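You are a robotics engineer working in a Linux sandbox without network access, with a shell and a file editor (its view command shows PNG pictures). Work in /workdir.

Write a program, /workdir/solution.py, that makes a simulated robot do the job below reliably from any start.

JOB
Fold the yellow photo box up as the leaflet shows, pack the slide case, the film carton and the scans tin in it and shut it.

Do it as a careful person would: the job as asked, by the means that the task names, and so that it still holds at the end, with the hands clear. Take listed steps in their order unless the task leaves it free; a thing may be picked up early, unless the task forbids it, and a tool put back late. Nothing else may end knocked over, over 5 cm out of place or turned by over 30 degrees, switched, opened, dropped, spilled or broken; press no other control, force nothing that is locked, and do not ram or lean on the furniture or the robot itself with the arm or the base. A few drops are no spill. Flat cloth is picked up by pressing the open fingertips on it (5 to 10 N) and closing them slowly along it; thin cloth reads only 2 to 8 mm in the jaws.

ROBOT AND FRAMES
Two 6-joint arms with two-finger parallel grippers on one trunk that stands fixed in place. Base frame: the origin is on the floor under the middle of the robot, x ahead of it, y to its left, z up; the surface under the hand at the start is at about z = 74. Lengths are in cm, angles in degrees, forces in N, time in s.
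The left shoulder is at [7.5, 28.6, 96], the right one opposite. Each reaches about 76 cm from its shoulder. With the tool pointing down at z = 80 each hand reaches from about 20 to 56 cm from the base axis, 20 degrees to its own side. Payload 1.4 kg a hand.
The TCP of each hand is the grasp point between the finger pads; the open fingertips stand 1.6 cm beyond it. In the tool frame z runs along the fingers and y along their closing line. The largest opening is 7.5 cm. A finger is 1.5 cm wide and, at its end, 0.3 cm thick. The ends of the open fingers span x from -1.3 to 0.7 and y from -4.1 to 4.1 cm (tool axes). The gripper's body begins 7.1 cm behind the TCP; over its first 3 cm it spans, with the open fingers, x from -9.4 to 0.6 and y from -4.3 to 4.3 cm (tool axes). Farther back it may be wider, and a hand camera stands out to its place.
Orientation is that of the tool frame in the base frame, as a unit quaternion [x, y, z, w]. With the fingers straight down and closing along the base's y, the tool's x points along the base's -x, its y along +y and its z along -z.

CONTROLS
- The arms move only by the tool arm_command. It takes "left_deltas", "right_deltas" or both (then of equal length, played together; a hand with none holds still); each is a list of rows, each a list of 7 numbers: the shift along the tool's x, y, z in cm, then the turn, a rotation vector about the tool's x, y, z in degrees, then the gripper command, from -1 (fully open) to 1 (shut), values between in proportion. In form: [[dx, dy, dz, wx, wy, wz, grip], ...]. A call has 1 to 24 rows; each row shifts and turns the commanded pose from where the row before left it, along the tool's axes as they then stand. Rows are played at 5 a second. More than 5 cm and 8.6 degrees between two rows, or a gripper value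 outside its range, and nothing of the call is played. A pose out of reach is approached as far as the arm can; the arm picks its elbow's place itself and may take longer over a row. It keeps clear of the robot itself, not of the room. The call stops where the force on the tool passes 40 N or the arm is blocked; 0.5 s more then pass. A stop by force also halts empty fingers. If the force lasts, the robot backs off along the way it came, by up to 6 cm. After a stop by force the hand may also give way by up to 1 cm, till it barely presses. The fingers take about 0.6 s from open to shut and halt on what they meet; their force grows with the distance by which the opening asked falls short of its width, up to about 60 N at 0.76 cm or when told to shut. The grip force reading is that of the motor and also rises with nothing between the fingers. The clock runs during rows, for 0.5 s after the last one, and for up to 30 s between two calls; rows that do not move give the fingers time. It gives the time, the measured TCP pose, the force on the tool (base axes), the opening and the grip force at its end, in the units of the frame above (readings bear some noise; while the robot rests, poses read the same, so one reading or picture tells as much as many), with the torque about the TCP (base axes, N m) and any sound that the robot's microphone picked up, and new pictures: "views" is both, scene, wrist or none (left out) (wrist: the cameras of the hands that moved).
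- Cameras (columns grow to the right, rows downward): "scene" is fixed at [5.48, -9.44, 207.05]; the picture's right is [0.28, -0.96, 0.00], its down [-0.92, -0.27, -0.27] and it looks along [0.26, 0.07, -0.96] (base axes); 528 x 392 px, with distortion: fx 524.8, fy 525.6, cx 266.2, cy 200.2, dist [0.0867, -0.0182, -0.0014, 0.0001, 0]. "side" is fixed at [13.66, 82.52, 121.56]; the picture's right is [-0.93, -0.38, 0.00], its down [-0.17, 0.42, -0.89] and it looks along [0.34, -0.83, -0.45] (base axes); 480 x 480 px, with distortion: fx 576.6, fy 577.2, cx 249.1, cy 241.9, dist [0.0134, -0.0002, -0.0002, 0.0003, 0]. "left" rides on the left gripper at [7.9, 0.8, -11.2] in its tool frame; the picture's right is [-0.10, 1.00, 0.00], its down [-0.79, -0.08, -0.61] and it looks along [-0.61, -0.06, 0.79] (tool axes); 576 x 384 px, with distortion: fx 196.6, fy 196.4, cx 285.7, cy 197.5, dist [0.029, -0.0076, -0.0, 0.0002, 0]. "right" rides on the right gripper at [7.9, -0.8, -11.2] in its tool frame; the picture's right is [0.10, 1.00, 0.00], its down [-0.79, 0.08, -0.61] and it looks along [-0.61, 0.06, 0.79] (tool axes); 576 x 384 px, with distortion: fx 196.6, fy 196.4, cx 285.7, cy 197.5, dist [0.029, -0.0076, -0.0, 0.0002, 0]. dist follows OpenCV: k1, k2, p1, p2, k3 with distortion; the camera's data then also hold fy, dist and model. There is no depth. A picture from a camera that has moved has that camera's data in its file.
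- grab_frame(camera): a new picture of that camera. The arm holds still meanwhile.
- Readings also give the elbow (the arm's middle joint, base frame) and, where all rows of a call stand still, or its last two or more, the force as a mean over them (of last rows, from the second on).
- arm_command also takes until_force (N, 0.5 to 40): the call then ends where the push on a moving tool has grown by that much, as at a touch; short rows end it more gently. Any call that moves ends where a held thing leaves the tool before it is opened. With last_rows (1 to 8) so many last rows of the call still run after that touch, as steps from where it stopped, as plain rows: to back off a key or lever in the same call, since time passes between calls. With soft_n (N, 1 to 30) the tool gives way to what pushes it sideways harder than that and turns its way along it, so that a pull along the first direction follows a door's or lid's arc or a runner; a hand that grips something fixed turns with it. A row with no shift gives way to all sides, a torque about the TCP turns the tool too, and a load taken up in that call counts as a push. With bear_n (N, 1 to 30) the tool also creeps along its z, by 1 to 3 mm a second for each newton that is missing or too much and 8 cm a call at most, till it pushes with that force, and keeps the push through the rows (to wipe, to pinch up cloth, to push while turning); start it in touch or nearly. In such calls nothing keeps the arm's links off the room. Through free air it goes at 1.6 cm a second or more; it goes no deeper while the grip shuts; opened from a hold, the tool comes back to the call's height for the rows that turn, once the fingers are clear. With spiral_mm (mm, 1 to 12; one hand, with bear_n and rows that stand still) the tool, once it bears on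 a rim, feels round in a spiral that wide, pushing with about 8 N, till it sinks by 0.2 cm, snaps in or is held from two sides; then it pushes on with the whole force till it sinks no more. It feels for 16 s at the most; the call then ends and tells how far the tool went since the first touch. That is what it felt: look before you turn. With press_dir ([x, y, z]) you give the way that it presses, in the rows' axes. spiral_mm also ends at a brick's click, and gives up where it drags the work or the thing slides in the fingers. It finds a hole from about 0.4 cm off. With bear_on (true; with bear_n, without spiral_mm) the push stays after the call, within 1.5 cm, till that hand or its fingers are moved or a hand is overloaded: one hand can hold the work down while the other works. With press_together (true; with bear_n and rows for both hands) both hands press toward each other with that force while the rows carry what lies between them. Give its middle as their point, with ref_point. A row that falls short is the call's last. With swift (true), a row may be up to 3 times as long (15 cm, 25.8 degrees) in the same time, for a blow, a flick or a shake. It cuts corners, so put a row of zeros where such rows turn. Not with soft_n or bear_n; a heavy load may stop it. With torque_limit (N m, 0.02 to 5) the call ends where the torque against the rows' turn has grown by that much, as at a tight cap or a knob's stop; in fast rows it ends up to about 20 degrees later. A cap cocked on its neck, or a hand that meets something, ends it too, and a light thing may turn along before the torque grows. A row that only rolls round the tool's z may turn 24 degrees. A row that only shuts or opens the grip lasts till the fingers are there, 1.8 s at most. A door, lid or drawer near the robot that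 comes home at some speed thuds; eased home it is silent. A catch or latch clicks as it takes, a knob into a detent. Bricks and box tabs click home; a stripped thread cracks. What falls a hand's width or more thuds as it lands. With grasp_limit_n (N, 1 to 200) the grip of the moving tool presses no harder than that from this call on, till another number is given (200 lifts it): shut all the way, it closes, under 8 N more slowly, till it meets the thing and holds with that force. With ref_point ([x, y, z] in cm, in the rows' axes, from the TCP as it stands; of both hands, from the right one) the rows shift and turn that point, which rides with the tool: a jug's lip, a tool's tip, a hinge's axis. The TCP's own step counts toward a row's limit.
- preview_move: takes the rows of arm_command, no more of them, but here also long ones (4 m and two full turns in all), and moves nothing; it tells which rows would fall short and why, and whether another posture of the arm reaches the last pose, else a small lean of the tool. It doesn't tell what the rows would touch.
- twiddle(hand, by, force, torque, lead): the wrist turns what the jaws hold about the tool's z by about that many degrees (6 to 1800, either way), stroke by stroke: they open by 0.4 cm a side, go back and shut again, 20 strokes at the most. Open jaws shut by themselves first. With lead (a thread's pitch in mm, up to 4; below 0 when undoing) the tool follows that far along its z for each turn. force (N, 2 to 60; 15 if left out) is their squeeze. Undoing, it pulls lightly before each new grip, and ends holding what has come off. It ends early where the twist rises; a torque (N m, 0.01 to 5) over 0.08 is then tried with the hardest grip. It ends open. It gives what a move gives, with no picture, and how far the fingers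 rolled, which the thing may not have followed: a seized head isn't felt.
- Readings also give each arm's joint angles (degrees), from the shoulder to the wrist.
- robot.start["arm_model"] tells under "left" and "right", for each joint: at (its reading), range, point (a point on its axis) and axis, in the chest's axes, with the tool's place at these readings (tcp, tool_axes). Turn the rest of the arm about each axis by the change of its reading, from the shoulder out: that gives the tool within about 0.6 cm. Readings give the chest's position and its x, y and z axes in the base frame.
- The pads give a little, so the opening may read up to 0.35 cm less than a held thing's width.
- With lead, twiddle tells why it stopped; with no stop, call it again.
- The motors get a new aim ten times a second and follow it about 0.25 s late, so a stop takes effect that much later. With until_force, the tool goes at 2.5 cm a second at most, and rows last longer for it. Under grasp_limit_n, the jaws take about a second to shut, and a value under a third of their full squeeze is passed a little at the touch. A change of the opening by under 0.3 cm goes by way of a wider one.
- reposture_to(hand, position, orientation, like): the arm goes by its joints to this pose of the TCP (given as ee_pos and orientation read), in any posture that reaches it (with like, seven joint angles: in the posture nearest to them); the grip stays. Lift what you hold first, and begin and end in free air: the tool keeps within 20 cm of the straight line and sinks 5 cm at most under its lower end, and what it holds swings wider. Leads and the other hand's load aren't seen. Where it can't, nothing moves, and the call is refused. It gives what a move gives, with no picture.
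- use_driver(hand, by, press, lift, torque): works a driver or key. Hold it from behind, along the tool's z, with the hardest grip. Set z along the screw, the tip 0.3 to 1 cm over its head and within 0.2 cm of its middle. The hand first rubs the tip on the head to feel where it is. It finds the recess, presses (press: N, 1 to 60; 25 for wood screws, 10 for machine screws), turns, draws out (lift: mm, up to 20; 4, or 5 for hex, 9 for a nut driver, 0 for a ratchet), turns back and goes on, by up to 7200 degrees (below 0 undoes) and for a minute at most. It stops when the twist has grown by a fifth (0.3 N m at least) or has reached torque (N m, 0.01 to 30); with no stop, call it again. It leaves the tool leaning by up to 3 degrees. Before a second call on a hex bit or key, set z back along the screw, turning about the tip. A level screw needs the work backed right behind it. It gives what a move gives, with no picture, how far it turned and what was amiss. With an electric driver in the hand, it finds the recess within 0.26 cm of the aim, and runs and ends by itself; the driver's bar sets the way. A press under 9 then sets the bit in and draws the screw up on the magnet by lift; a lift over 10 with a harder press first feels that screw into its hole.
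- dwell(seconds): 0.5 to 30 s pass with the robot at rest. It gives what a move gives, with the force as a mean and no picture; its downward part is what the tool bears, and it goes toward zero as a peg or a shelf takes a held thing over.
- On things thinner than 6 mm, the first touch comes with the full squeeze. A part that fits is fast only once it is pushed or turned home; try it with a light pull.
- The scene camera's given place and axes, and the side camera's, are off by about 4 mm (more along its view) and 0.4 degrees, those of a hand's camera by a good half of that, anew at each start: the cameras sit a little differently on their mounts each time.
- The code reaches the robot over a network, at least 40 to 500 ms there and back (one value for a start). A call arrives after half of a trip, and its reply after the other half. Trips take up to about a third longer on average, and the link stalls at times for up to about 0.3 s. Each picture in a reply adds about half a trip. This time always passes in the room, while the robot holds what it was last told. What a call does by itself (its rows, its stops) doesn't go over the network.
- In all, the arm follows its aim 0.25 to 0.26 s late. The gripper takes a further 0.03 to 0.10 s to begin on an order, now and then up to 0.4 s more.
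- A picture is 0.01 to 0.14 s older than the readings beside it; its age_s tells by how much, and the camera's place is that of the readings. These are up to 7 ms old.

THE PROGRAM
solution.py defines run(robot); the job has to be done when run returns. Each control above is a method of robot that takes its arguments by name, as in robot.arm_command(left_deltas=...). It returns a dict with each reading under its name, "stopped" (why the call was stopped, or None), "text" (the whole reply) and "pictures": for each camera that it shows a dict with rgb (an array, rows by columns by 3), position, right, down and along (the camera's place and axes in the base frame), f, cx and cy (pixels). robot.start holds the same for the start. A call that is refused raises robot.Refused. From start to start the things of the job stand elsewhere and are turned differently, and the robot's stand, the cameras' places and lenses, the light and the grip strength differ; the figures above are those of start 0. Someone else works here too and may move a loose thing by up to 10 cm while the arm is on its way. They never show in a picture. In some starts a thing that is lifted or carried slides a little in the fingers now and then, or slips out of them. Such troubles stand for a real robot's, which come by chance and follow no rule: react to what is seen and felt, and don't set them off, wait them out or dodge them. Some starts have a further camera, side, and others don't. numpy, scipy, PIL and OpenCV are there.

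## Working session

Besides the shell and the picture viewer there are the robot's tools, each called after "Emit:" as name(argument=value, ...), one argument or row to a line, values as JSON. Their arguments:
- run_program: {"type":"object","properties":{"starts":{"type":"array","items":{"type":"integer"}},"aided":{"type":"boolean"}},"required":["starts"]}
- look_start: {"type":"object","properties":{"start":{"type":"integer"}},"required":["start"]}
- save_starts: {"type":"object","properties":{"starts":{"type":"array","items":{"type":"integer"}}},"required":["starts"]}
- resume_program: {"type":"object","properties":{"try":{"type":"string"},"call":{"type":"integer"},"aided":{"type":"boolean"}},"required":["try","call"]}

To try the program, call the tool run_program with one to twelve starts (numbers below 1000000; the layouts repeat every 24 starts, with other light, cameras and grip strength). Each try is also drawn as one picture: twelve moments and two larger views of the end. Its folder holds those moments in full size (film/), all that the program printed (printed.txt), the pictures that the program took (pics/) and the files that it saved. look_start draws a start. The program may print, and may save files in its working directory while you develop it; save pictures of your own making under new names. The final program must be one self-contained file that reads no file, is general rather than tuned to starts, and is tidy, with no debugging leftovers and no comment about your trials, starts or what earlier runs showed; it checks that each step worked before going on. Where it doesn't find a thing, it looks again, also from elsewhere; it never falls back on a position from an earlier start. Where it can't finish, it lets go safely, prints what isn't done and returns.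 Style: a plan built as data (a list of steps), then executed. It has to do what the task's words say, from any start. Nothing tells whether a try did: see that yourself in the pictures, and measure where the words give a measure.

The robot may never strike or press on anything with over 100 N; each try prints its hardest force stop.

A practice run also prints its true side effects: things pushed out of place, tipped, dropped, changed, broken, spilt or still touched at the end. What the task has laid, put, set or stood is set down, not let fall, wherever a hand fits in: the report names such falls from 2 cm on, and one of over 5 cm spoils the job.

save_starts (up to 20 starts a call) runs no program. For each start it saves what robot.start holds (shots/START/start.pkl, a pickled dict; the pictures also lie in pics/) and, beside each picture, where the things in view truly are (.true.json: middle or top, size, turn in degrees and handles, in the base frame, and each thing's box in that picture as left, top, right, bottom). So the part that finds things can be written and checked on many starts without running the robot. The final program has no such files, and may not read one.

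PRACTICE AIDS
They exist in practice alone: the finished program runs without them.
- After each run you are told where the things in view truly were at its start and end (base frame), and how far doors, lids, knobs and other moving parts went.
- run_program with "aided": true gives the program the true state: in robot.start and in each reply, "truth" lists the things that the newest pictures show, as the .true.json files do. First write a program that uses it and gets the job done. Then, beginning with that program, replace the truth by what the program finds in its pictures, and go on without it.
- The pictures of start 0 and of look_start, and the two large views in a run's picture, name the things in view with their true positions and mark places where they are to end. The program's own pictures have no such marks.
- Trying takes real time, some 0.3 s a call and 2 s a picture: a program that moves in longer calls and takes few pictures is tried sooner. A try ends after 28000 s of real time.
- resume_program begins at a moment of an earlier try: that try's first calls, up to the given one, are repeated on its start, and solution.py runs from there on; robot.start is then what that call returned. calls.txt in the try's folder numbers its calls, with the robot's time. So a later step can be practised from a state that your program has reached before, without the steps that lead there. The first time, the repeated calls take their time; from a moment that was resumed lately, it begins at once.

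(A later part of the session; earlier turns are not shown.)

```bash
cd /workdir && cat src/a_geom.py src/b_arm.py src/e_arms.py
```

```text
"""Folds the yellow photo box as its leaflet shows, packs three things in it and shuts it.

Lengths are in cm, angles in degrees.  The box frame has its origin on the table under the
middle of the base, -y toward the front wall and +y toward the lid.  A pose is a pair (p, R).
"""
from itertools import combinations, product

import cv2
import numpy as np
from scipy.ndimage import map_coordinates, uniform_filter
from scipy.spatial import ConvexHull, cKDTree
from scipy.spatial.distance import cdist
from scipy.spatial.transform import Rotation

# ---------------------------------------------------------------- geometry
X, Y, Z = np.eye(3)
TABLE = 74.0


def sind(a):
    return np.sin(np.radians(a))


def cosd(a):
    return np.cos(np.radians(a))


def norm(v):
    return np.linalg.norm(v, axis=-1)


def unit(v):
    return v / np.maximum(norm(v), 1e-9)[..., None]


def turn(axis, angle=1.0):
    """Rotation matrices for the rotation vectors axis * angle (any number of them)."""
    v = np.radians(np.asarray(axis, float) * np.asarray(angle, float)[..., None])
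    return Rotation.from_rotvec(v.reshape(-1, 3)).as_matrix().reshape(v.shape + (3,))


def rotvec(R):
    return Rotation.from_matrix(R.reshape(-1, 3, 3)).as_rotvec(degrees=True).reshape(R.shape[:-1])


def apply(R, v):
    return np.einsum('...ij,...j->...i', R, v)


def transposed(R):
    return np.swapaxes(R, -1, -2)


def heading(v):
    return np.degrees(np.arctan2(v[..., 1], v[..., 0]))


def grid(*axes):
    return np.stack(np.meshgrid(*axes, indexing='ij'), -1).reshape(-1, len(axes)).astype(float)


def frame(place):
    """The pose of something that lies on the table at (x, y, yaw); any number of places."""
    place = np.asarray(place, float)
    return place * [1, 1, 0] + TABLE * Z, turn(Z, place[..., 2])


# ---------------------------------------------------------------- the arms
HANDS = {'left': 1, 'right': -1}
OTHER = {'left': 'right', 'right': 'left'}
JOINT_RANGE = np.array([[-148, 173], [-88, 118], [2, 175], [-88, 88], [2, 178], [-118, 118.0]])
STIFFNESS = np.array([200, 380, 290, 14, 11, 9.0])      # N m per radian
TCP = np.array([4.4, 0, 16.63])                         # from the wrist, tool axes
TIP = 1.6                                               # fingertips beyond the TCP
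OPEN = 7.5
UPPER_ARM, FOREARM, WRIST = 26.4, np.array([-6, 0, 24.5]), 7.4


def chain(hand, q):
    """Points, axes and link frames of the six joints."""
    s = HANDS[hand]
    p = np.broadcast_to(np.array([6, 30.0 * s, 96]), q.shape[:-1] + (3,))
    R = np.eye(3)
    points, axes, frames = [], [], []
    links = ((-s * Z, 2 * X), (Y, UPPER_ARM * Z), (Y, FOREARM), (Y, WRIST * Z), (-s * X, 0 * X), (-s * Z, TCP))
    for i, (axis, link) in enumerate(links):
        R = R @ turn(axis, q[..., i] - 90 * (i == 4))
        points.append(p)
        axes.append(R @ axis)
        frames.append(R)
        p = p + R @ link
    return np.stack(points + [p], -2), np.stack(axes, -2), frames


def tool_pose(hand, q):
    points, _, frames = chain(hand, q)
    return points[..., 6, :], frames[5]


def joints_for(hand, p, R):
    """Joint angles for tool poses, and how many degrees they keep from the limits."""
    s = HANDS[hand]
    wrist = p - R @ TCP - [6, 30 * s, 96]
    yaw = heading(wrist)
    M = turn(Z, -yaw) @ R
    pitch = np.degrees(np.arctan2(M[..., 0, 2], M[..., 2, 2])) % 360
    r = norm(wrist[..., :2]) - 2 - WRIST * sind(pitch)
    z = wrist[..., 2] - WRIST * cosd(pitch)
    fore = norm(FOREARM)
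    k = (r * r + z * z - UPPER_ARM ** 2 - fore ** 2) / (2 * UPPER_ARM * fore)
    bend = np.degrees(np.arccos(np.clip(k, -1, 1)))
    shoulder = np.degrees(np.arctan2(r, z) - np.arctan2(fore * sind(bend), UPPER_ARM + fore * cosd(bend)))
    elbow = bend + np.degrees(np.arctan2(-FOREARM[0], FOREARM[2]))
    q = np.stack([-s * yaw, shoulder, elbow, pitch - shoulder - elbow,
                  90 + s * np.degrees(np.arcsin(np.clip(M[..., 1, 2], -1, 1))),
                  -s * np.degrees(np.arctan2(M[..., 1, 0], M[..., 1, 1]))], -1)
    margin = np.minimum(q - JOINT_RANGE[:, 0], JOINT_RANGE[:, 1] - q).min(-1)
    return q, np.minimum(margin, bend - 12 - 100 * np.maximum(k - 1, 0))


def spheres_along(rods, spacing):
    """Rows of (link, x, y, z, radius) that fill the given rods."""
    return np.array([[link, *centre, radius] for link, a, b, radius in rods
                     for centre in np.linspace(a, b, int(norm(np.subtract(a, b)) / spacing) + 2)])


# Links: 0 forearm, 1 wrist, 2 gripper body and camera.
ARM_SHAPE = spheres_along([
    (0, (-3, 0, -22), (0, 0, -2), 3.7), (0, (0.6, -1.8, 0.7), (0.6, 1.8, 0.7), 3.2),
    (1, (-7.5, 0, 0.8), (-3, 0, 0.4), 2.8), (1, (-7.3, 0, -2.3), (1.4, 0, -2.9), 2.8),
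    (2, (-4.4, 0, -18.1), (-4.4, 0, -12), 2.9), (2, (-8.6, -3.9, -8.5), (-8.6, 3.9, -8.5), 1.1),
    (2, (-0.6, -4.0, -8.0), (-0.6, 4.0, -8.0), 1.1), (2, (-5.9, -3.7, -8.4), (-3.3, -3.7, -8.4), 1.1),
    (2, (-5.9, 3.7, -8.4), (-3.3, 3.7, -8.4), 1.1), (2, (2, 0, -12.2), (6, 0, -12.2), 0.9),
    (2, (8.6, -0.5, -12.1), (8.6, 0.5, -12.1), 1.7)], 3.0)
# One finger, from its pad's face outward.
FINGER_SHAPE = spheres_along([
    (2, (0.2, 0.25, 1.3), (0.4, 2.3, -6.4), 0.3), (2, (-0.6, 0.25, 1.2), (-9.3, 2.3, -6.2), 0.3),
    (2, (-2.5, 0.3, -0.5), (-9.2, 0.3, -6.2), 0.3), (2, (0.4, 0.3, -1), (0.4, 0.3, -6.4), 0.3)], 1.4)
RADII = np.r_[ARM_SHAPE[:, 4], FINGER_SHAPE[:, 4], FINGER_SHAPE[:, 4]]


def arm_spheres(hand, q, gap):
    """Centres of the spheres that stand for the arm; RADII gives their sizes."""
    points, _, frames = chain(hand, q)
    parts = []
    for link, (point, frame) in enumerate(((3, 2), (4, 3), (6, 5))):
        parts.append(points[..., point, None, :] + ARM_SHAPE[ARM_SHAPE[:, 0] == link, 1:4] @ transposed(frames[frame]))
    finger = FINGER_SHAPE[:, 1:4] + np.asarray(gap)[..., None, None] / 2 * Y
    for mirror in (1, -1):
        parts.append(points[..., 6, None, :] + (finger * [1, mirror, 1]) @ transposed(frames[5]))
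    return np.concatenate(parts, -2)


def trunk_gap(spheres):
    """Clearance between an arm and the robot's own cross beam."""
    out = np.stack([spheres[..., 0] - 16.2, abs(spheres[..., 1]) - 43.7, abs(spheres[..., 2] - 82.7) - 3.7], -1)
    return (norm(np.maximum(out, 0)) + np.minimum(out.max(-1), 0) - RADII).min(-1)


def arms_gap(many, other):
    """Clearance of each arm posture in many from all the postures in other."""
    a, b = many.reshape(-1, 3).astype(np.float32), other.reshape(-1, 3).astype(np.float32)
    radii = np.tile(RADII, len(b) // len(RADII)).astype(np.float32)
    gaps = np.concatenate([(cdist(part, b) - radii).min(1) for part in np.array_split(a, len(a) // 4000 + 1)])
    return (gaps.reshape(many.shape[:-1]) - RADII).min(-1)


# ---------------------------------------------------------------- moving
JOINT_LAG = np.array([0.05, 0.2, 0.15, 0.7, 0.7, 1.2])   # how far friction holds a joint back


class Failed(Exception):
    """A step did not work out."""


class OutOfReach(Failed):
    """A stroke cannot be done with the box where it is."""

    def __init__(self, stroke):
        super().__init__('the box is out of reach')
        self.stroke = stroke


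class Arms:
    """Moves the hands to true poses, allowing for the soft joints."""

    def __init__(self, robot, belief):
        self.robot, self.belief, self.reading = robot, belief, robot.start
        self.aim = {hand: self.read(hand) for hand in HANDS}
        self.opening = {hand: min(self.gap(hand), OPEN) for hand in HANDS}
        self.goal = {hand: self.joints(hand) for hand in HANDS}
        self.trim = {hand: np.zeros(6) for hand in HANDS}
        self.leaning, self.clicks = set(), 0

    def read(self, hand):
        return (np.array(self.reading[hand + '_ee_pos'], float),
                Rotation.from_quat(self.reading[hand + '_orientation']).as_matrix())

    def joints(self, hand):
        return joints_for(hand, *self.read(hand))[0]

    def pose(self, hand):
        return self.belief.true_pose(hand, self.joints(hand))

    def gap(self, hand):
        return self.reading[hand + '_finger_gap']

    def force(self, hand):
        return np.array(self.reading[hand + '_contact_force'], float)

    def spheres(self, hand):
        return arm_spheres(hand, joints_for(hand, *self.pose(hand))[0], self.gap(hand))

    def grip_value(self, gap):
        return float(np.clip(1 - 2 * gap / OPEN, -1, 1))

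    def send(self, rows, **options):
        """Plays the rows of one hand or both, while a leaning hand keeps its push; gives the reason if they were stopped."""
        count = max(map(len, rows.values()))
        played = {hand: rows.get(hand, []) + [[0.0] * 6 + [self.grip_value(self.opening[hand])]] * count
                  for hand in self.leaning | set(rows)}
        for i in range(0, count, 24):
            deltas = {hand + '_deltas': part[i:min(i + 24, count)] for hand, part in played.items()}
            self.reading = self.robot.arm_command(**deltas, **options)
            self.clicks += str(self.reading.get('heard')).count('click')
            if self.reading['stopped'] or 'out of reach' in self.reading['text']:
                for hand in rows:
                    self.aim[hand], self.goal[hand] = self.read(hand), self.joints(hand)
                return self.reading['stopped'] or 'out of reach'
        return None

    def rows(self, hand, ps, Rs, gaps=None, pushes=None, points=None, speed=8.0, spin=35.0, least=1):
        """The rows that lead through true poses, leaning into the given pushes (N) at the given points."""
        ps, Rs, rows = np.reshape(ps, (-1, 3)), np.reshape(Rs, (-1, 3, 3)), []
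        gaps = np.broadcast_to(self.opening[hand] if gaps is None else gaps, len(ps))
        for i, goal in enumerate(self.belief.reading_for(hand, ps, Rs)):
            q = goal + self.trim[hand] + JOINT_LAG * np.tanh((goal - self.goal[hand]) / 0.7)
            if pushes is not None:
                pivots, axes, _ = chain(hand, goal)
                lever = np.reshape(points, (-1, 3))[i] - ps[i] + pivots[6] - pivots[:6]
                q = q + np.degrees((np.cross(lever / 100, np.reshape(pushes, (-1, 3))[i]) * axes).sum(1) / STIFFNESS)
            (p0, R0), (p1, R1) = self.aim[hand], tool_pose(hand, np.clip(q, JOINT_RANGE[:, 0] + 0.5, JOINT_RANGE[:, 1] - 0.5))
            w = rotvec(R0.T @ R1)
            count = max(int(max(norm(p1 - p0) / speed, norm(w) / spin, abs(gaps[i] - self.opening[hand]) / 10) * 5) + 1, least)
            for k in range(count):
                gap = self.opening[hand] + (gaps[i] - self.opening[hand]) * (k + 1) / count
                rows.append([*((p1 - p0) @ R0 @ turn(w, k / count) / count).tolist(), *(w / count).tolist(), self.grip_value(gap)])
            self.aim[hand], self.goal[hand], self.opening[hand] = (p1, R1), goal, float(gaps[i])
        return rows

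    def follow(self, hand, ps, Rs, gaps=None, pushes=None, points=None, speed=8.0, spin=35.0, rest=0, **options):
        """Moves through true poses and rests for so many rows."""
        rows = self.rows(hand, ps, Rs, gaps, pushes, points, speed, spin)
        return self.send({hand: rows + [[0.0] * 6 + rows[-1][6:]] * rest}, **options)

    def grip(self, hand, gap, rows=1, **options):
        self.opening[hand] = gap
        return self.send({hand: [[0.0] * 6 + [self.grip_value(gap)]] * rows}, **options)

    def shift(self, hand, way, gap=None, speed=10.0, **options):
        """Shifts the aim by a vector, whatever the hand touches."""
        count = int(norm(way) / speed * 5) + 1
        self.opening[hand] = self.opening[hand] if gap is None else gap
        p, R = self.aim[hand]
        self.aim[hand] = p + way, R
        self.goal[hand] = self.goal[hand] + joints_for(hand, p + way, R)[0] - joints_for(hand, p, R)[0]
        return self.send({hand: [[*(way @ R / count).tolist(), 0.0, 0.0, 0.0, self.grip_value(self.opening[hand])]] * count}, **options)

    def settle(self, hand, p, R, gap=None, within=0.2):
        """Goes to a pose in free air and corrects what the joints fall short by."""
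        self.follow(hand, p, R, gap, rest=1)
        for _ in range(2):
            if norm(self.pose(hand)[0] - p) < within:
                break
            miss = self.goal[hand] - self.joints(hand)
            q = joints_for(hand, *self.aim[hand])[0] + miss
            self.trim[hand], kept = q - self.goal[hand], self.trim[hand]
            self.follow(hand, p, R, rest=1)
            self.trim[hand] = kept

    def swing(self, hand, q):
        """Goes by the joints to the posture q."""
        p, R = tool_pose(hand, q)
        try:
            self.reading = self.robot.reposture_to(hand=hand, position=p.tolist(),
                                                   orientation=Rotation.from_matrix(R).as_quat().tolist())
        except self.robot.Refused:
            if self.follow(hand, *self.belief.true_pose(hand, np.linspace(self.joints(hand), q, 9)[1:]), speed=15):
                raise Failed(f'the {hand} arm cannot get there')
            return
        self.aim[hand], self.goal[hand] = (p, R), q

    def wait(self, seconds):
        self.reading = self.robot.dwell(seconds=seconds)

    def bear(self, hand, newtons):
        """Presses straight down, and goes on pressing while the other hand works."""
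        down = (-Z @ self.aim[hand][1]).tolist()
        stopped = self.grip(hand, self.opening[hand], rows=7, bear_n=newtons, press_dir=down, bear_on=True)
        self.aim[hand], self.goal[hand] = self.read(hand), self.joints(hand)
        return stopped
```

```bash
cd /workdir && cat src/f_plan.py
```

```text
# ---------------------------------------------------------------- choosing how to stand the hands
DOWN = np.diag([-1.0, 1.0, -1.0])
INNER, MIDDLE, OUTER = -1, 0, 1
LEANS = np.arange(-36, 37, 9)
PARK = {hand: joints_for(hand, np.array([25, 43.0 * s, 97]), DOWN)[0] for hand, s in HANDS.items()}


class Room:
    """What the arms have to keep clear of; slack lets them come that much nearer."""

    def __init__(self, points, slack=0.0):
        self.tree, self.slack = cKDTree(points), slack

    def gap(self, spheres):
        near = self.tree.query(spheres, distance_upper_bound=9)[0] + self.slack
        body = slice(0, len(ARM_SHAPE))
        above = (spheres[..., body, 2] - RADII[body] - TABLE).min(-1)
        return np.minimum(np.minimum((near - RADII).min(-1), above), np.minimum(trunk_gap(spheres) - 0.7, 5))


def strain(margin):
    """The cost of coming so near to a joint's limit."""
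    return np.where(margin > 7, (np.maximum(16 - margin, 0) / 5) ** 2, np.inf)


def postures(hand, p, R, gaps, costs, room):
    """Of several ways through poses, those that the hand can take, the cheapest first: numbers, costs and spheres."""
    q, margin = joints_for(hand, p, R)
    cost = np.where((abs(np.diff(q, axis=1)) < 120).all((1, 2)), costs + strain(margin.min(1)), np.inf)
    fit = np.argsort(cost)[:min(np.isfinite(cost).sum(), 4000 // p.shape[1])]
    if not len(fit):
        return fit, cost[fit], None
    spheres = arm_spheres(hand, q[fit], gaps)
    clear = room.gap(spheres).min(1)
    cost = cost[fit] + np.where(clear > 0.5, np.maximum(2 - clear, 0) ** 2, np.inf)
    order = np.argsort(cost)[:np.isfinite(cost).sum()]
    return fit[order], cost[order], spheres[order]


def choose(p, R, gaps, costs, room, holds=None, hands=HANDS):
    """Picks a hand and one of several ways through poses; holds gives the other hand's postures to hold the card.

    Gives (cost, hand, which way, the working arm's spheres, which hold).
    """
    best = (np.inf, None, None, None, None)
    for hand in hands:
        numbers, cost, spheres = postures(hand, p, R, gaps, costs, room)
        grips = None
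        for k, i in enumerate(numbers[:14]):
            if cost[k] >= best[0]:
                break
            if holds is None:
                best = (cost[k], hand, i, spheres[k], None)
                break
            grips = grips or holds(OTHER[hand])
            way_in = joints_for(hand, p[i, 0] + 3 * Z, R[i, 0])[0] - np.outer([9, 20, 34], np.eye(6)[0])
            swept = np.vstack([spheres[k, ::-1 - len(gaps) // 9], arm_spheres(hand, way_in, gaps[0])])
            for first in range(0, min(len(grips[0]), 900), 100):
                if cost[k] + grips[1][first] >= best[0]:
                    break
                part = slice(first, first + 100)
                clear = arms_gap(grips[2][part, 0], swept)
                total = cost[k] + grips[1][part] + np.where(clear > 3, np.maximum(5 - clear, 0) ** 2 / 2, np.inf)
                if total.min() < best[0]:
                    best = (total.min(), hand, i, spheres[k], grips[0][first + total.argmin()])
    return best


class Holds:
    """Tool poses (box frame) that keep the box in place, their costs, the opening, the panels touched and any slanting push."""

    def __init__(self, spots, R, contact, costs, gap=0.0, touched=(), push=None):
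        self.p, self.R = spots - R @ contact, R
        self.costs, self.gap, self.touched, self.push = costs, gap, touched, push

    def poses(self, box, which=slice(None)):
        return box[0] + apply(box[1], self.p[which]), box[1] @ self.R[which]


FRONT = family('front wall') + ['left front ear', 'right front ear']


def tip_holds(spots):
    """The shut fingertips press on one of the spots (x, y, cost)."""
    tilts = np.vstack([[0, 0], grid([14, 26, 36], np.arange(0, 360, 45))])
    options = grid(np.arange(len(spots)), np.arange(len(tilts)), np.arange(0, 360, 30)).astype(int)
    spot, (tilt, way) = spots[options[:, 0]], tilts[options[:, 1]].T
    R = turn(np.c_[cosd(way), sind(way), 0 * way], tilt) @ turn(Z, options[:, 2]) @ DOWN
    slant = np.degrees(np.arccos(unit(R @ (TCP + TIP * Z)) @ -Z))
    costs, steep = spot[:, 2] + (slant / 22) ** 2 + (tilt / 35) ** 2, slant < 38
    return Holds(spot[steep] * [1, 1, 0] + CARD * Z, R[steep], TIP * Z, costs[steep])


def ear_holds():
    """The slanting edges of the open fingers press on both back ears."""
    tilts = np.array([28.0, 33, 38])
    return Holds(np.array([0, 7.7, 5.4]), turn(X, -tilts) @ turn(Z, 90) @ DOWN, np.array([-3.1, 0, -0.5]),
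                 ((tilts - 35) / 8) ** 2, OPEN, ['left back ear', 'right back ear'])


def rim_holds(xs):
    """The shut fingertips lean on the top of the front wall, the wrist well out."""
    x, tilt, lean, twist = grid(xs, [32, 38], [-20, -10, 0, 10, 20], [0, 90, 180]).T
    R = turn(X, tilt) @ turn(Y, lean) @ DOWN @ turn(Z, twist)
    spots = np.outer(x, X) + [0, -7.2, WALL + CARD] + R @ (0.9 * X) * (twist == 90)[:, None]
    return Holds(spots, R, TIP * Z, (lean / 20) ** 2 + (x / 6) ** 2 + (twist != 90) / 2, 0.0, FRONT, [0, 4.5, -15])


class Stroke:
    """The work of one hand about a panel's hinge, while the other may take one of some holds.

    A way is (along, out, up, roll, gap, finger): the place of the inner or outer fingertip, or of
    the point between them, from the hinge; how far the wrist leans in over the hinge; the opening.
    A stance is (shift along the hinge, lean along it, extra roll, turn of the tool about its own z).
    Later lists angles that the card will take during the stroke.
    """

    def __init__(self, hinge, ways, stances, touched, holds=None, later=(), hands=HANDS):
        panel = PANELS[hinge]
        self.origin, self.axes = panel.hinge * [1, 1, 0], np.column_stack([panel.axis, panel.out, Z])
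        self.ways, self.stances, self.touched = np.array(ways, float), stances, touched
        self.holds, self.later, self.hands = holds, later, hands
        self.costs = ((stances[:, :3] / [5, 22, 14]) ** 2).sum(1)
        self.hand = self.stance = None
        self.press = np.array([18.0, 21.0])

    def poses(self, box, ways, stance=None):
        """Tool positions, orientations and the fingertip's places in the room."""
        shift, lean, roll, twist = np.moveaxis((self.stance if stance is None else stance)[..., None], -2, 0)
        ways = np.atleast_2d(ways)
        R = self.axes @ turn(X, ways[:, 3] + roll) @ turn(Y, lean) @ DOWN
        tips = self.origin + (ways[:, :3] + shift[..., None] * X) @ self.axes.T
        p = tips - apply(R @ turn(Z, (twist + 90) % 180 - 90), TIP * Z + (ways[:, 4] * ways[:, 5] / 2)[:, None] * Y)
        return box[0] + apply(box[1], p), box[1] @ (R @ turn(Z, twist)), box[0] + apply(box[1], tips)

    def way_of(self, box, pose, gap, finger):
        """The way that the tool is at."""
        axes, R = box[1] @ self.axes, pose[1] @ turn(Z, -self.stance[3])
        tip = pose[0] + R @ turn(Z, (self.stance[3] + 90) % 180 - 90) @ [0, gap * finger / 2, TIP]
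        tip = (tip - box[0] - box[1] @ self.origin) @ axes - self.stance[0] * X
        closing = R[:, 1] @ axes
        return np.array([*tip, heading(closing[1:]) - self.stance[2], gap, finger])

    def adopt(self, box, hand, R):
        """Takes the orientation that a hand already has as the stance."""
        roll, lean, twist = Rotation.from_matrix((box[1] @ self.axes).T @ R @ DOWN).as_euler('XYZ', degrees=True)
        self.hand, self.stance = hand, np.array([0, lean, roll, -twist])

    def feet(self):
        """The points of the box frame that need the table under them."""
        low = self.ways[(self.ways[:, 2] < 0.5) & (self.ways[:, 3] < 5)]
        outer = low[:, :3] + np.outer(low[:, 4] + 0.7, Y)
        return np.vstack([0.85 * PANELS['base'].corners, 12 * Y, self.origin + outer @ self.axes.T])

    def rough_costs(self, places):
        """How hard the stroke is with the box at each of many places, by the joints' limits and the trunk alone."""
        box, plain = frame(places[:, None, None]), self.stances[:, 0] == 0
        p, R, _ = self.poses(box, self.ways[np.unique(np.linspace(0, len(self.ways) - 1, 4).round().astype(int))], self.stances[plain])
        bulk = p[..., None, :] + np.array([[8.6, 0, -12.1], [-8.6, 0, -9], [-4.4, 0, -18]]) @ transposed(R)
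        best, by_trunk = np.full(len(places), np.inf), ((bulk[..., 0] < 21) & (bulk[..., 2] < 91)).any(-1)
        for hand in self.hands:
            cost = (strain(np.where(by_trunk, 0, joints_for(hand, p, R)[1]).min(2)) + self.costs[plain]).min(1)
            if self.holds and self.holds.touched:
                margin = joints_for(OTHER[hand], *self.holds.poses(box))[1][:, 0]
                cost += (strain(margin) + self.holds.costs).min(1)
            best = np.minimum(best, cost)
        return best


# ---------------------------------------------------------------- the ways of the fingers
def polar(radius, angle, outside=0.0):
    """(out, up) of a point on a panel folded to this angle, or so far outside its middle plane."""
    return np.array([radius * cosd(angle) + outside * sind(angle), CARD / 2 + radius * sind(angle) - outside * cosd(angle)])


def pinch_ways(width, angle, roll, most=135):
    """The inner fingertip bears on the card inside the crease; the outer pad takes the panel's edge up.

    Gives the ways from the open set-down to the full roll, the panel's angle at the end, and the
    opening that keeps it from being folded farther than most.
    """
    foot = np.clip(width * cosd(angle) + 0.8 - OPEN, max(-0.8 - angle / 13, -3.2), -0.8)
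    level = min(angle / 6 - 4, 0)
    rolls = np.linspace(level, roll, 5)
    rise = (width * sind(angle - level) + foot * sind(level) - foot * sind(rolls)) / width
    ahead = np.interp(np.degrees(np.arcsin(np.clip(rise, -1, 1))), [0, 32, 50], [0, 32, 90])
    gaps = np.r_[min(width * cosd(angle) + 1.2 - foot, OPEN), width * cosd(ahead) - foot * cosd(rolls)]
    shut = max(width * cosd(most - 45) - foot * cosd(45), 0.5)
    ways = [[0, foot, CARD, r, max(gap, shut), INNER] for r, gap in zip([level, *rolls], gaps)]
    return np.array(ways), min(roll + ahead[-1], most), shut


def sprung_back(angle):
    """Where a crease comes to rest after it was folded this far."""
    return max(0.58 * angle - 8, 0.4 * angle)


def fold_stroke(name, enough):
    first, last = (pinch_ways(span(name), angle, 45)[0] for angle in (0, min(enough, 50)))
    ways = np.vstack([first[0] + [0, 0, 7, 0, 0, 0], first[[0, 3, 5]], last[[0, 3, 5]]])
    return Stroke(name, ways, grid([-1.5, 0, 1.5], LEANS, [0], [0, 180]), family(name))


def tuck_stroke(name, upright=82):
    """The outer pad takes the ear round by its far end, nearly onto the side wall, and lets it back."""
    side = PANELS[name].parent
    end = PANELS[name].out @ PANELS[side].axis
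    path = [(4.9, 1.2, 1.5), (4.8, 3.0, 1.5), (4.0, 4.1, 1.6), (2.2, 4.4, 1.8), (0.3, 4.3, 1.8), (-1.7, 3.8, 1.9),
            (-3.2, 2.4, 2.1), (-3.6, 0.6, 2.3), (-2.8, 3.0, 2.4), (0.4, 4.2, 3.0), (1.4, 4.2, 7)]
    ways = ([[end * 12.2, polar(5.2, upright)[0] + 3.0, height, -6, 6.5, OUTER] for height in (7.5, 1.5)] +
            [[end * (7.33 + beyond), *polar(height, upright, -inward), -6, 4.5, OUTER] for beyond, inward, height in path])
    spots = np.c_[grid([-4.5, 0, 4.5], [2, 5, 10]), np.tile([0, 0, 0.8], 3)] * [1, -PANELS[name].out[1], 1]
    return Stroke(side, ways, grid([0], [-14, 0, 14], [-6, 0], 90 - 90 * end + np.arange(-30, 31, 15)), [name, side], tip_holds(spots))


def nudge_stroke(side):
    """The outer pad nudges a side wall upright."""
    ways = [[0, out, up, -4, 5.5, OUTER] for out, up in ((3.7, 8), (3.7, 3.9), (-0.1, 3.9), (2, 4.2), (2, 8))]
    spots = np.c_[grid([-4.5, 0, 4.5], [-4, 0, 4, 10]), np.tile([0, 0, 0, 0.5], 3)]
    return Stroke(side, ways, grid([-3, 0, 3], LEANS, [-8, 0], [0, 180]), family(side), tip_holds(spots))


def front_ways(states):
    """The inner fingertip hooks the inner wall near its edge and takes the three front panels through states.

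    A state gives their angles, the fingertip's distance from the inner wall's crease, the roll and the opening.
    Gives the ways and the pushes that the creases need along them.
    """
    ways, pushes = [], []
    for wall, top, inner, touch, roll, gap in states:
        angle = wall + top + inner
        edge = polar(5.32, wall) + polar(0.67, wall + top) + polar(5.09, angle) - 2 * polar(0, 0)
        lying = max(angle, 105 + roll)
        ways.append([0, *(edge + polar(touch - 5.09, lying, np.interp(angle, [130, 200], [0.45, 0.15])) - polar(0, 0)), roll, gap, INNER])
        pushes.append([0, -2.5 * sind(lying), 2.5 * min(cosd(lying), 0)])
    return np.array(ways), np.array(pushes)


RAISING = [(0, 1, 21, 3.6, -42, 0), (2, 5, 32, 3.6, -42, 0), (8, 9, 40, 3.6, -42, 0), (21, 11, 43, 3.6, -42, 0),
           (45, 11, 44, 3.6, -40, 0), (68, 11, 44, 3.6, -35, 0), (82, 12, 46, 3.6, -30, 0)]
ROLLING = [(48, 2, 24, 3.4, -35, 6), (68, 9, 38, 3.5, -32, 6), (86, 12, 46, 3.6, -26, 6), (90, 17, 66, 3.6, -17, 6),
           (90, 22, 92, 3.6, -8, 5.4)]
DRAGGING = np.array([[0, out, up, roll, gap, INNER]
                     for out, up, roll, gap in ((-3.5, 4.2, -5, 4.2), (-3.5, 3.0, 0, 3.7), (-3.1, 2.05, 0, 3.2), (-2.3, 1.2, 0, 2.4))])
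RESUMING = np.array([[0, out, up, roll, gap, OUTER] for out, up, roll, gap in (
    (7, 6, -35, OPEN), (4.5, 2.6, -35, OPEN), (2.4, 2.8, -35, OPEN), (0.2, 3.3, -33, OPEN), (0.3, 3.6, -18, 5.8))])
FRONT_STANCES = grid([-1.5, 0, 1.5], LEANS, [-8, 0, 8], [0, 180])


def raise_stroke():
    before = [[0, 13.0, height, -42, 0, INNER] for height in (6, 0.8)]
    spots = np.c_[grid([-4.5, 0, 4.5], [0, 4]), [0.4, 0.6, 0, 0.2, 0.4, 0.6]]
    return Stroke('front wall', np.vstack([before, front_ways(RAISING)[0]]), FRONT_STANCES, family('front wall'), tip_holds(spots))


def roll_stroke():
    ways = front_ways(ROLLING)[0]
    before = ways[0] + [[0, 2.5, 3, 0, 0, 0], [0, 2, 0, 0, 0, 0]]
    return Stroke('front wall', np.vstack([before, ways, DRAGGING[0]]), FRONT_STANCES, FRONT, ear_holds())


def lock_stroke():
    return Stroke('front wall', [[0, -0.5, up, 0, 0, MIDDLE] for up in (8, 6.4, 5.6)], grid([0], [-9, 0, 9], [-8, 0], [0, 180]), PANELS)


def lid_point(wall, lid, along, outside):
    """(out, up) from the back wall's hinge of a point so far along the lid."""
    return polar(WALL, wall) + polar(along, wall + lid, outside) - polar(0, 0)


LIFTING = [(0, 0, -33), (22, 1, -10), (44, 2, 12), (64, 3, 27), (80, 5, 30), (93, 6, 31)]


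def lift_stroke():
    """The jaws hold the left wing while the back wall and the lid go through states (wall, lid, roll)."""
    ways = np.array([[-7.9, *(lid_point(wall, lid, 6.8, -3.0) + TIP * np.array([sind(roll), -cosd(roll)])), roll, 3.5, MIDDLE]
                     for wall, lid, roll in LIFTING])
    later = [{'back wall': wall, 'lid': lid} for wall, lid, _ in LIFTING[3:]]
    return Stroke('back wall', np.vstack([ways[0] + [0, 3.5, 5.5, 0, 0, 0], ways]), grid([0], [0], [-6, 0, 6], [87]),
                  family('back wall'), rim_holds([-4, 0, 4]), later)


def lid_ways(states):
    """The shut fingertips push the lid from behind through states (wall, lid); gives the ways and the pushes."""
    ways = [[0, *(lid_point(wall, lid, 5.5, CARD / 2) + [0.4, -0.3]), -38, 0, MIDDLE] for wall, lid in states]
    pushes = [[0, -(1.5 + lid / 30) * sind(wall + lid) - 1.5 * (lid < 45), (1.5 + lid / 30) * cosd(wall + lid)] for wall, lid in states]
    return np.array(ways), np.array(pushes)


SHUTTING = [(50, 5), (70, 15), (88, 27), (90, 40), (90, 50), (90, 60)]


def shut_stroke(wall=37, lid=0):
    edge = lid_point(wall, lid, 14.25, 0)
    behind = [[0, *(edge + polar(along, 52, 3)), -38, 0, MIDDLE] for along in (4, -6)]
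    later = [{'back wall': wall, 'lid': lid} for wall, lid in SHUTTING[2:4]]
    return Stroke('back wall', np.vstack([behind, lid_ways([*SHUTTING[::3], (90, 66), (90, 90)])[0]]),
                  grid([-1.5, 0, 1.5], [-16, -8, 0, 8, 16], [-5, 0, 5], [270]), family('back wall'), rim_holds([0]), later)


def pack_stroke():
    """The right hand reaches down into each quarter of the box."""
    ways = [[x, y - 7.65, up, 0, 5, MIDDLE] for x, y, up in ((-3.3, -2.5, 1), (3.3, 2.5, 1), (3.3, 2.5, 8))]
    return Stroke('back wall', ways, grid([0], [-20, -10, 0, 10], [-20, -10, 0, 10], [0, 90, 180, 270]), PANELS, hands=['right'])


def carry_stroke(side, angle):
    """The jaws take a raised side wall."""
    out, up = polar(3.0, angle)
    ways = [[0, out, height, np.clip(angle - 90, -8, 0), 4.5, MIDDLE] for height in (7.5, up)]
    return Stroke(side, ways, grid([-4, 0, 4], LEANS, [-8, 0, 8], [0, 180]), family(side))


def grasps(thing):
    """Tool poses in the thing's frame that hold it between the pads, how far each would turn it on shutting, and costs."""
    askew = [0] if thing.round else np.array([-1, 0, 1]) * (OPEN - thing.size[1]) * 7
    yaw, skew, tilt = grid(np.arange(0, 360, 30 if thing.round else 180), askew, np.arange(-48, 49, 8)).T
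    R = turn(Z, yaw) @ turn(Y, tilt) @ DOWN
    lowest = np.minimum(R @ [0.7, 0, TIP], R @ [-1.3, 0, TIP])[:, 2]
    p = np.c_[(R @ [0.3, 0, -1.0])[:, :2], max(thing.size[2] - 2.1, 0.5) - lowest]
    return p, R, skew, (tilt / 28) ** 2 + 2.0 * (skew != 0)
```

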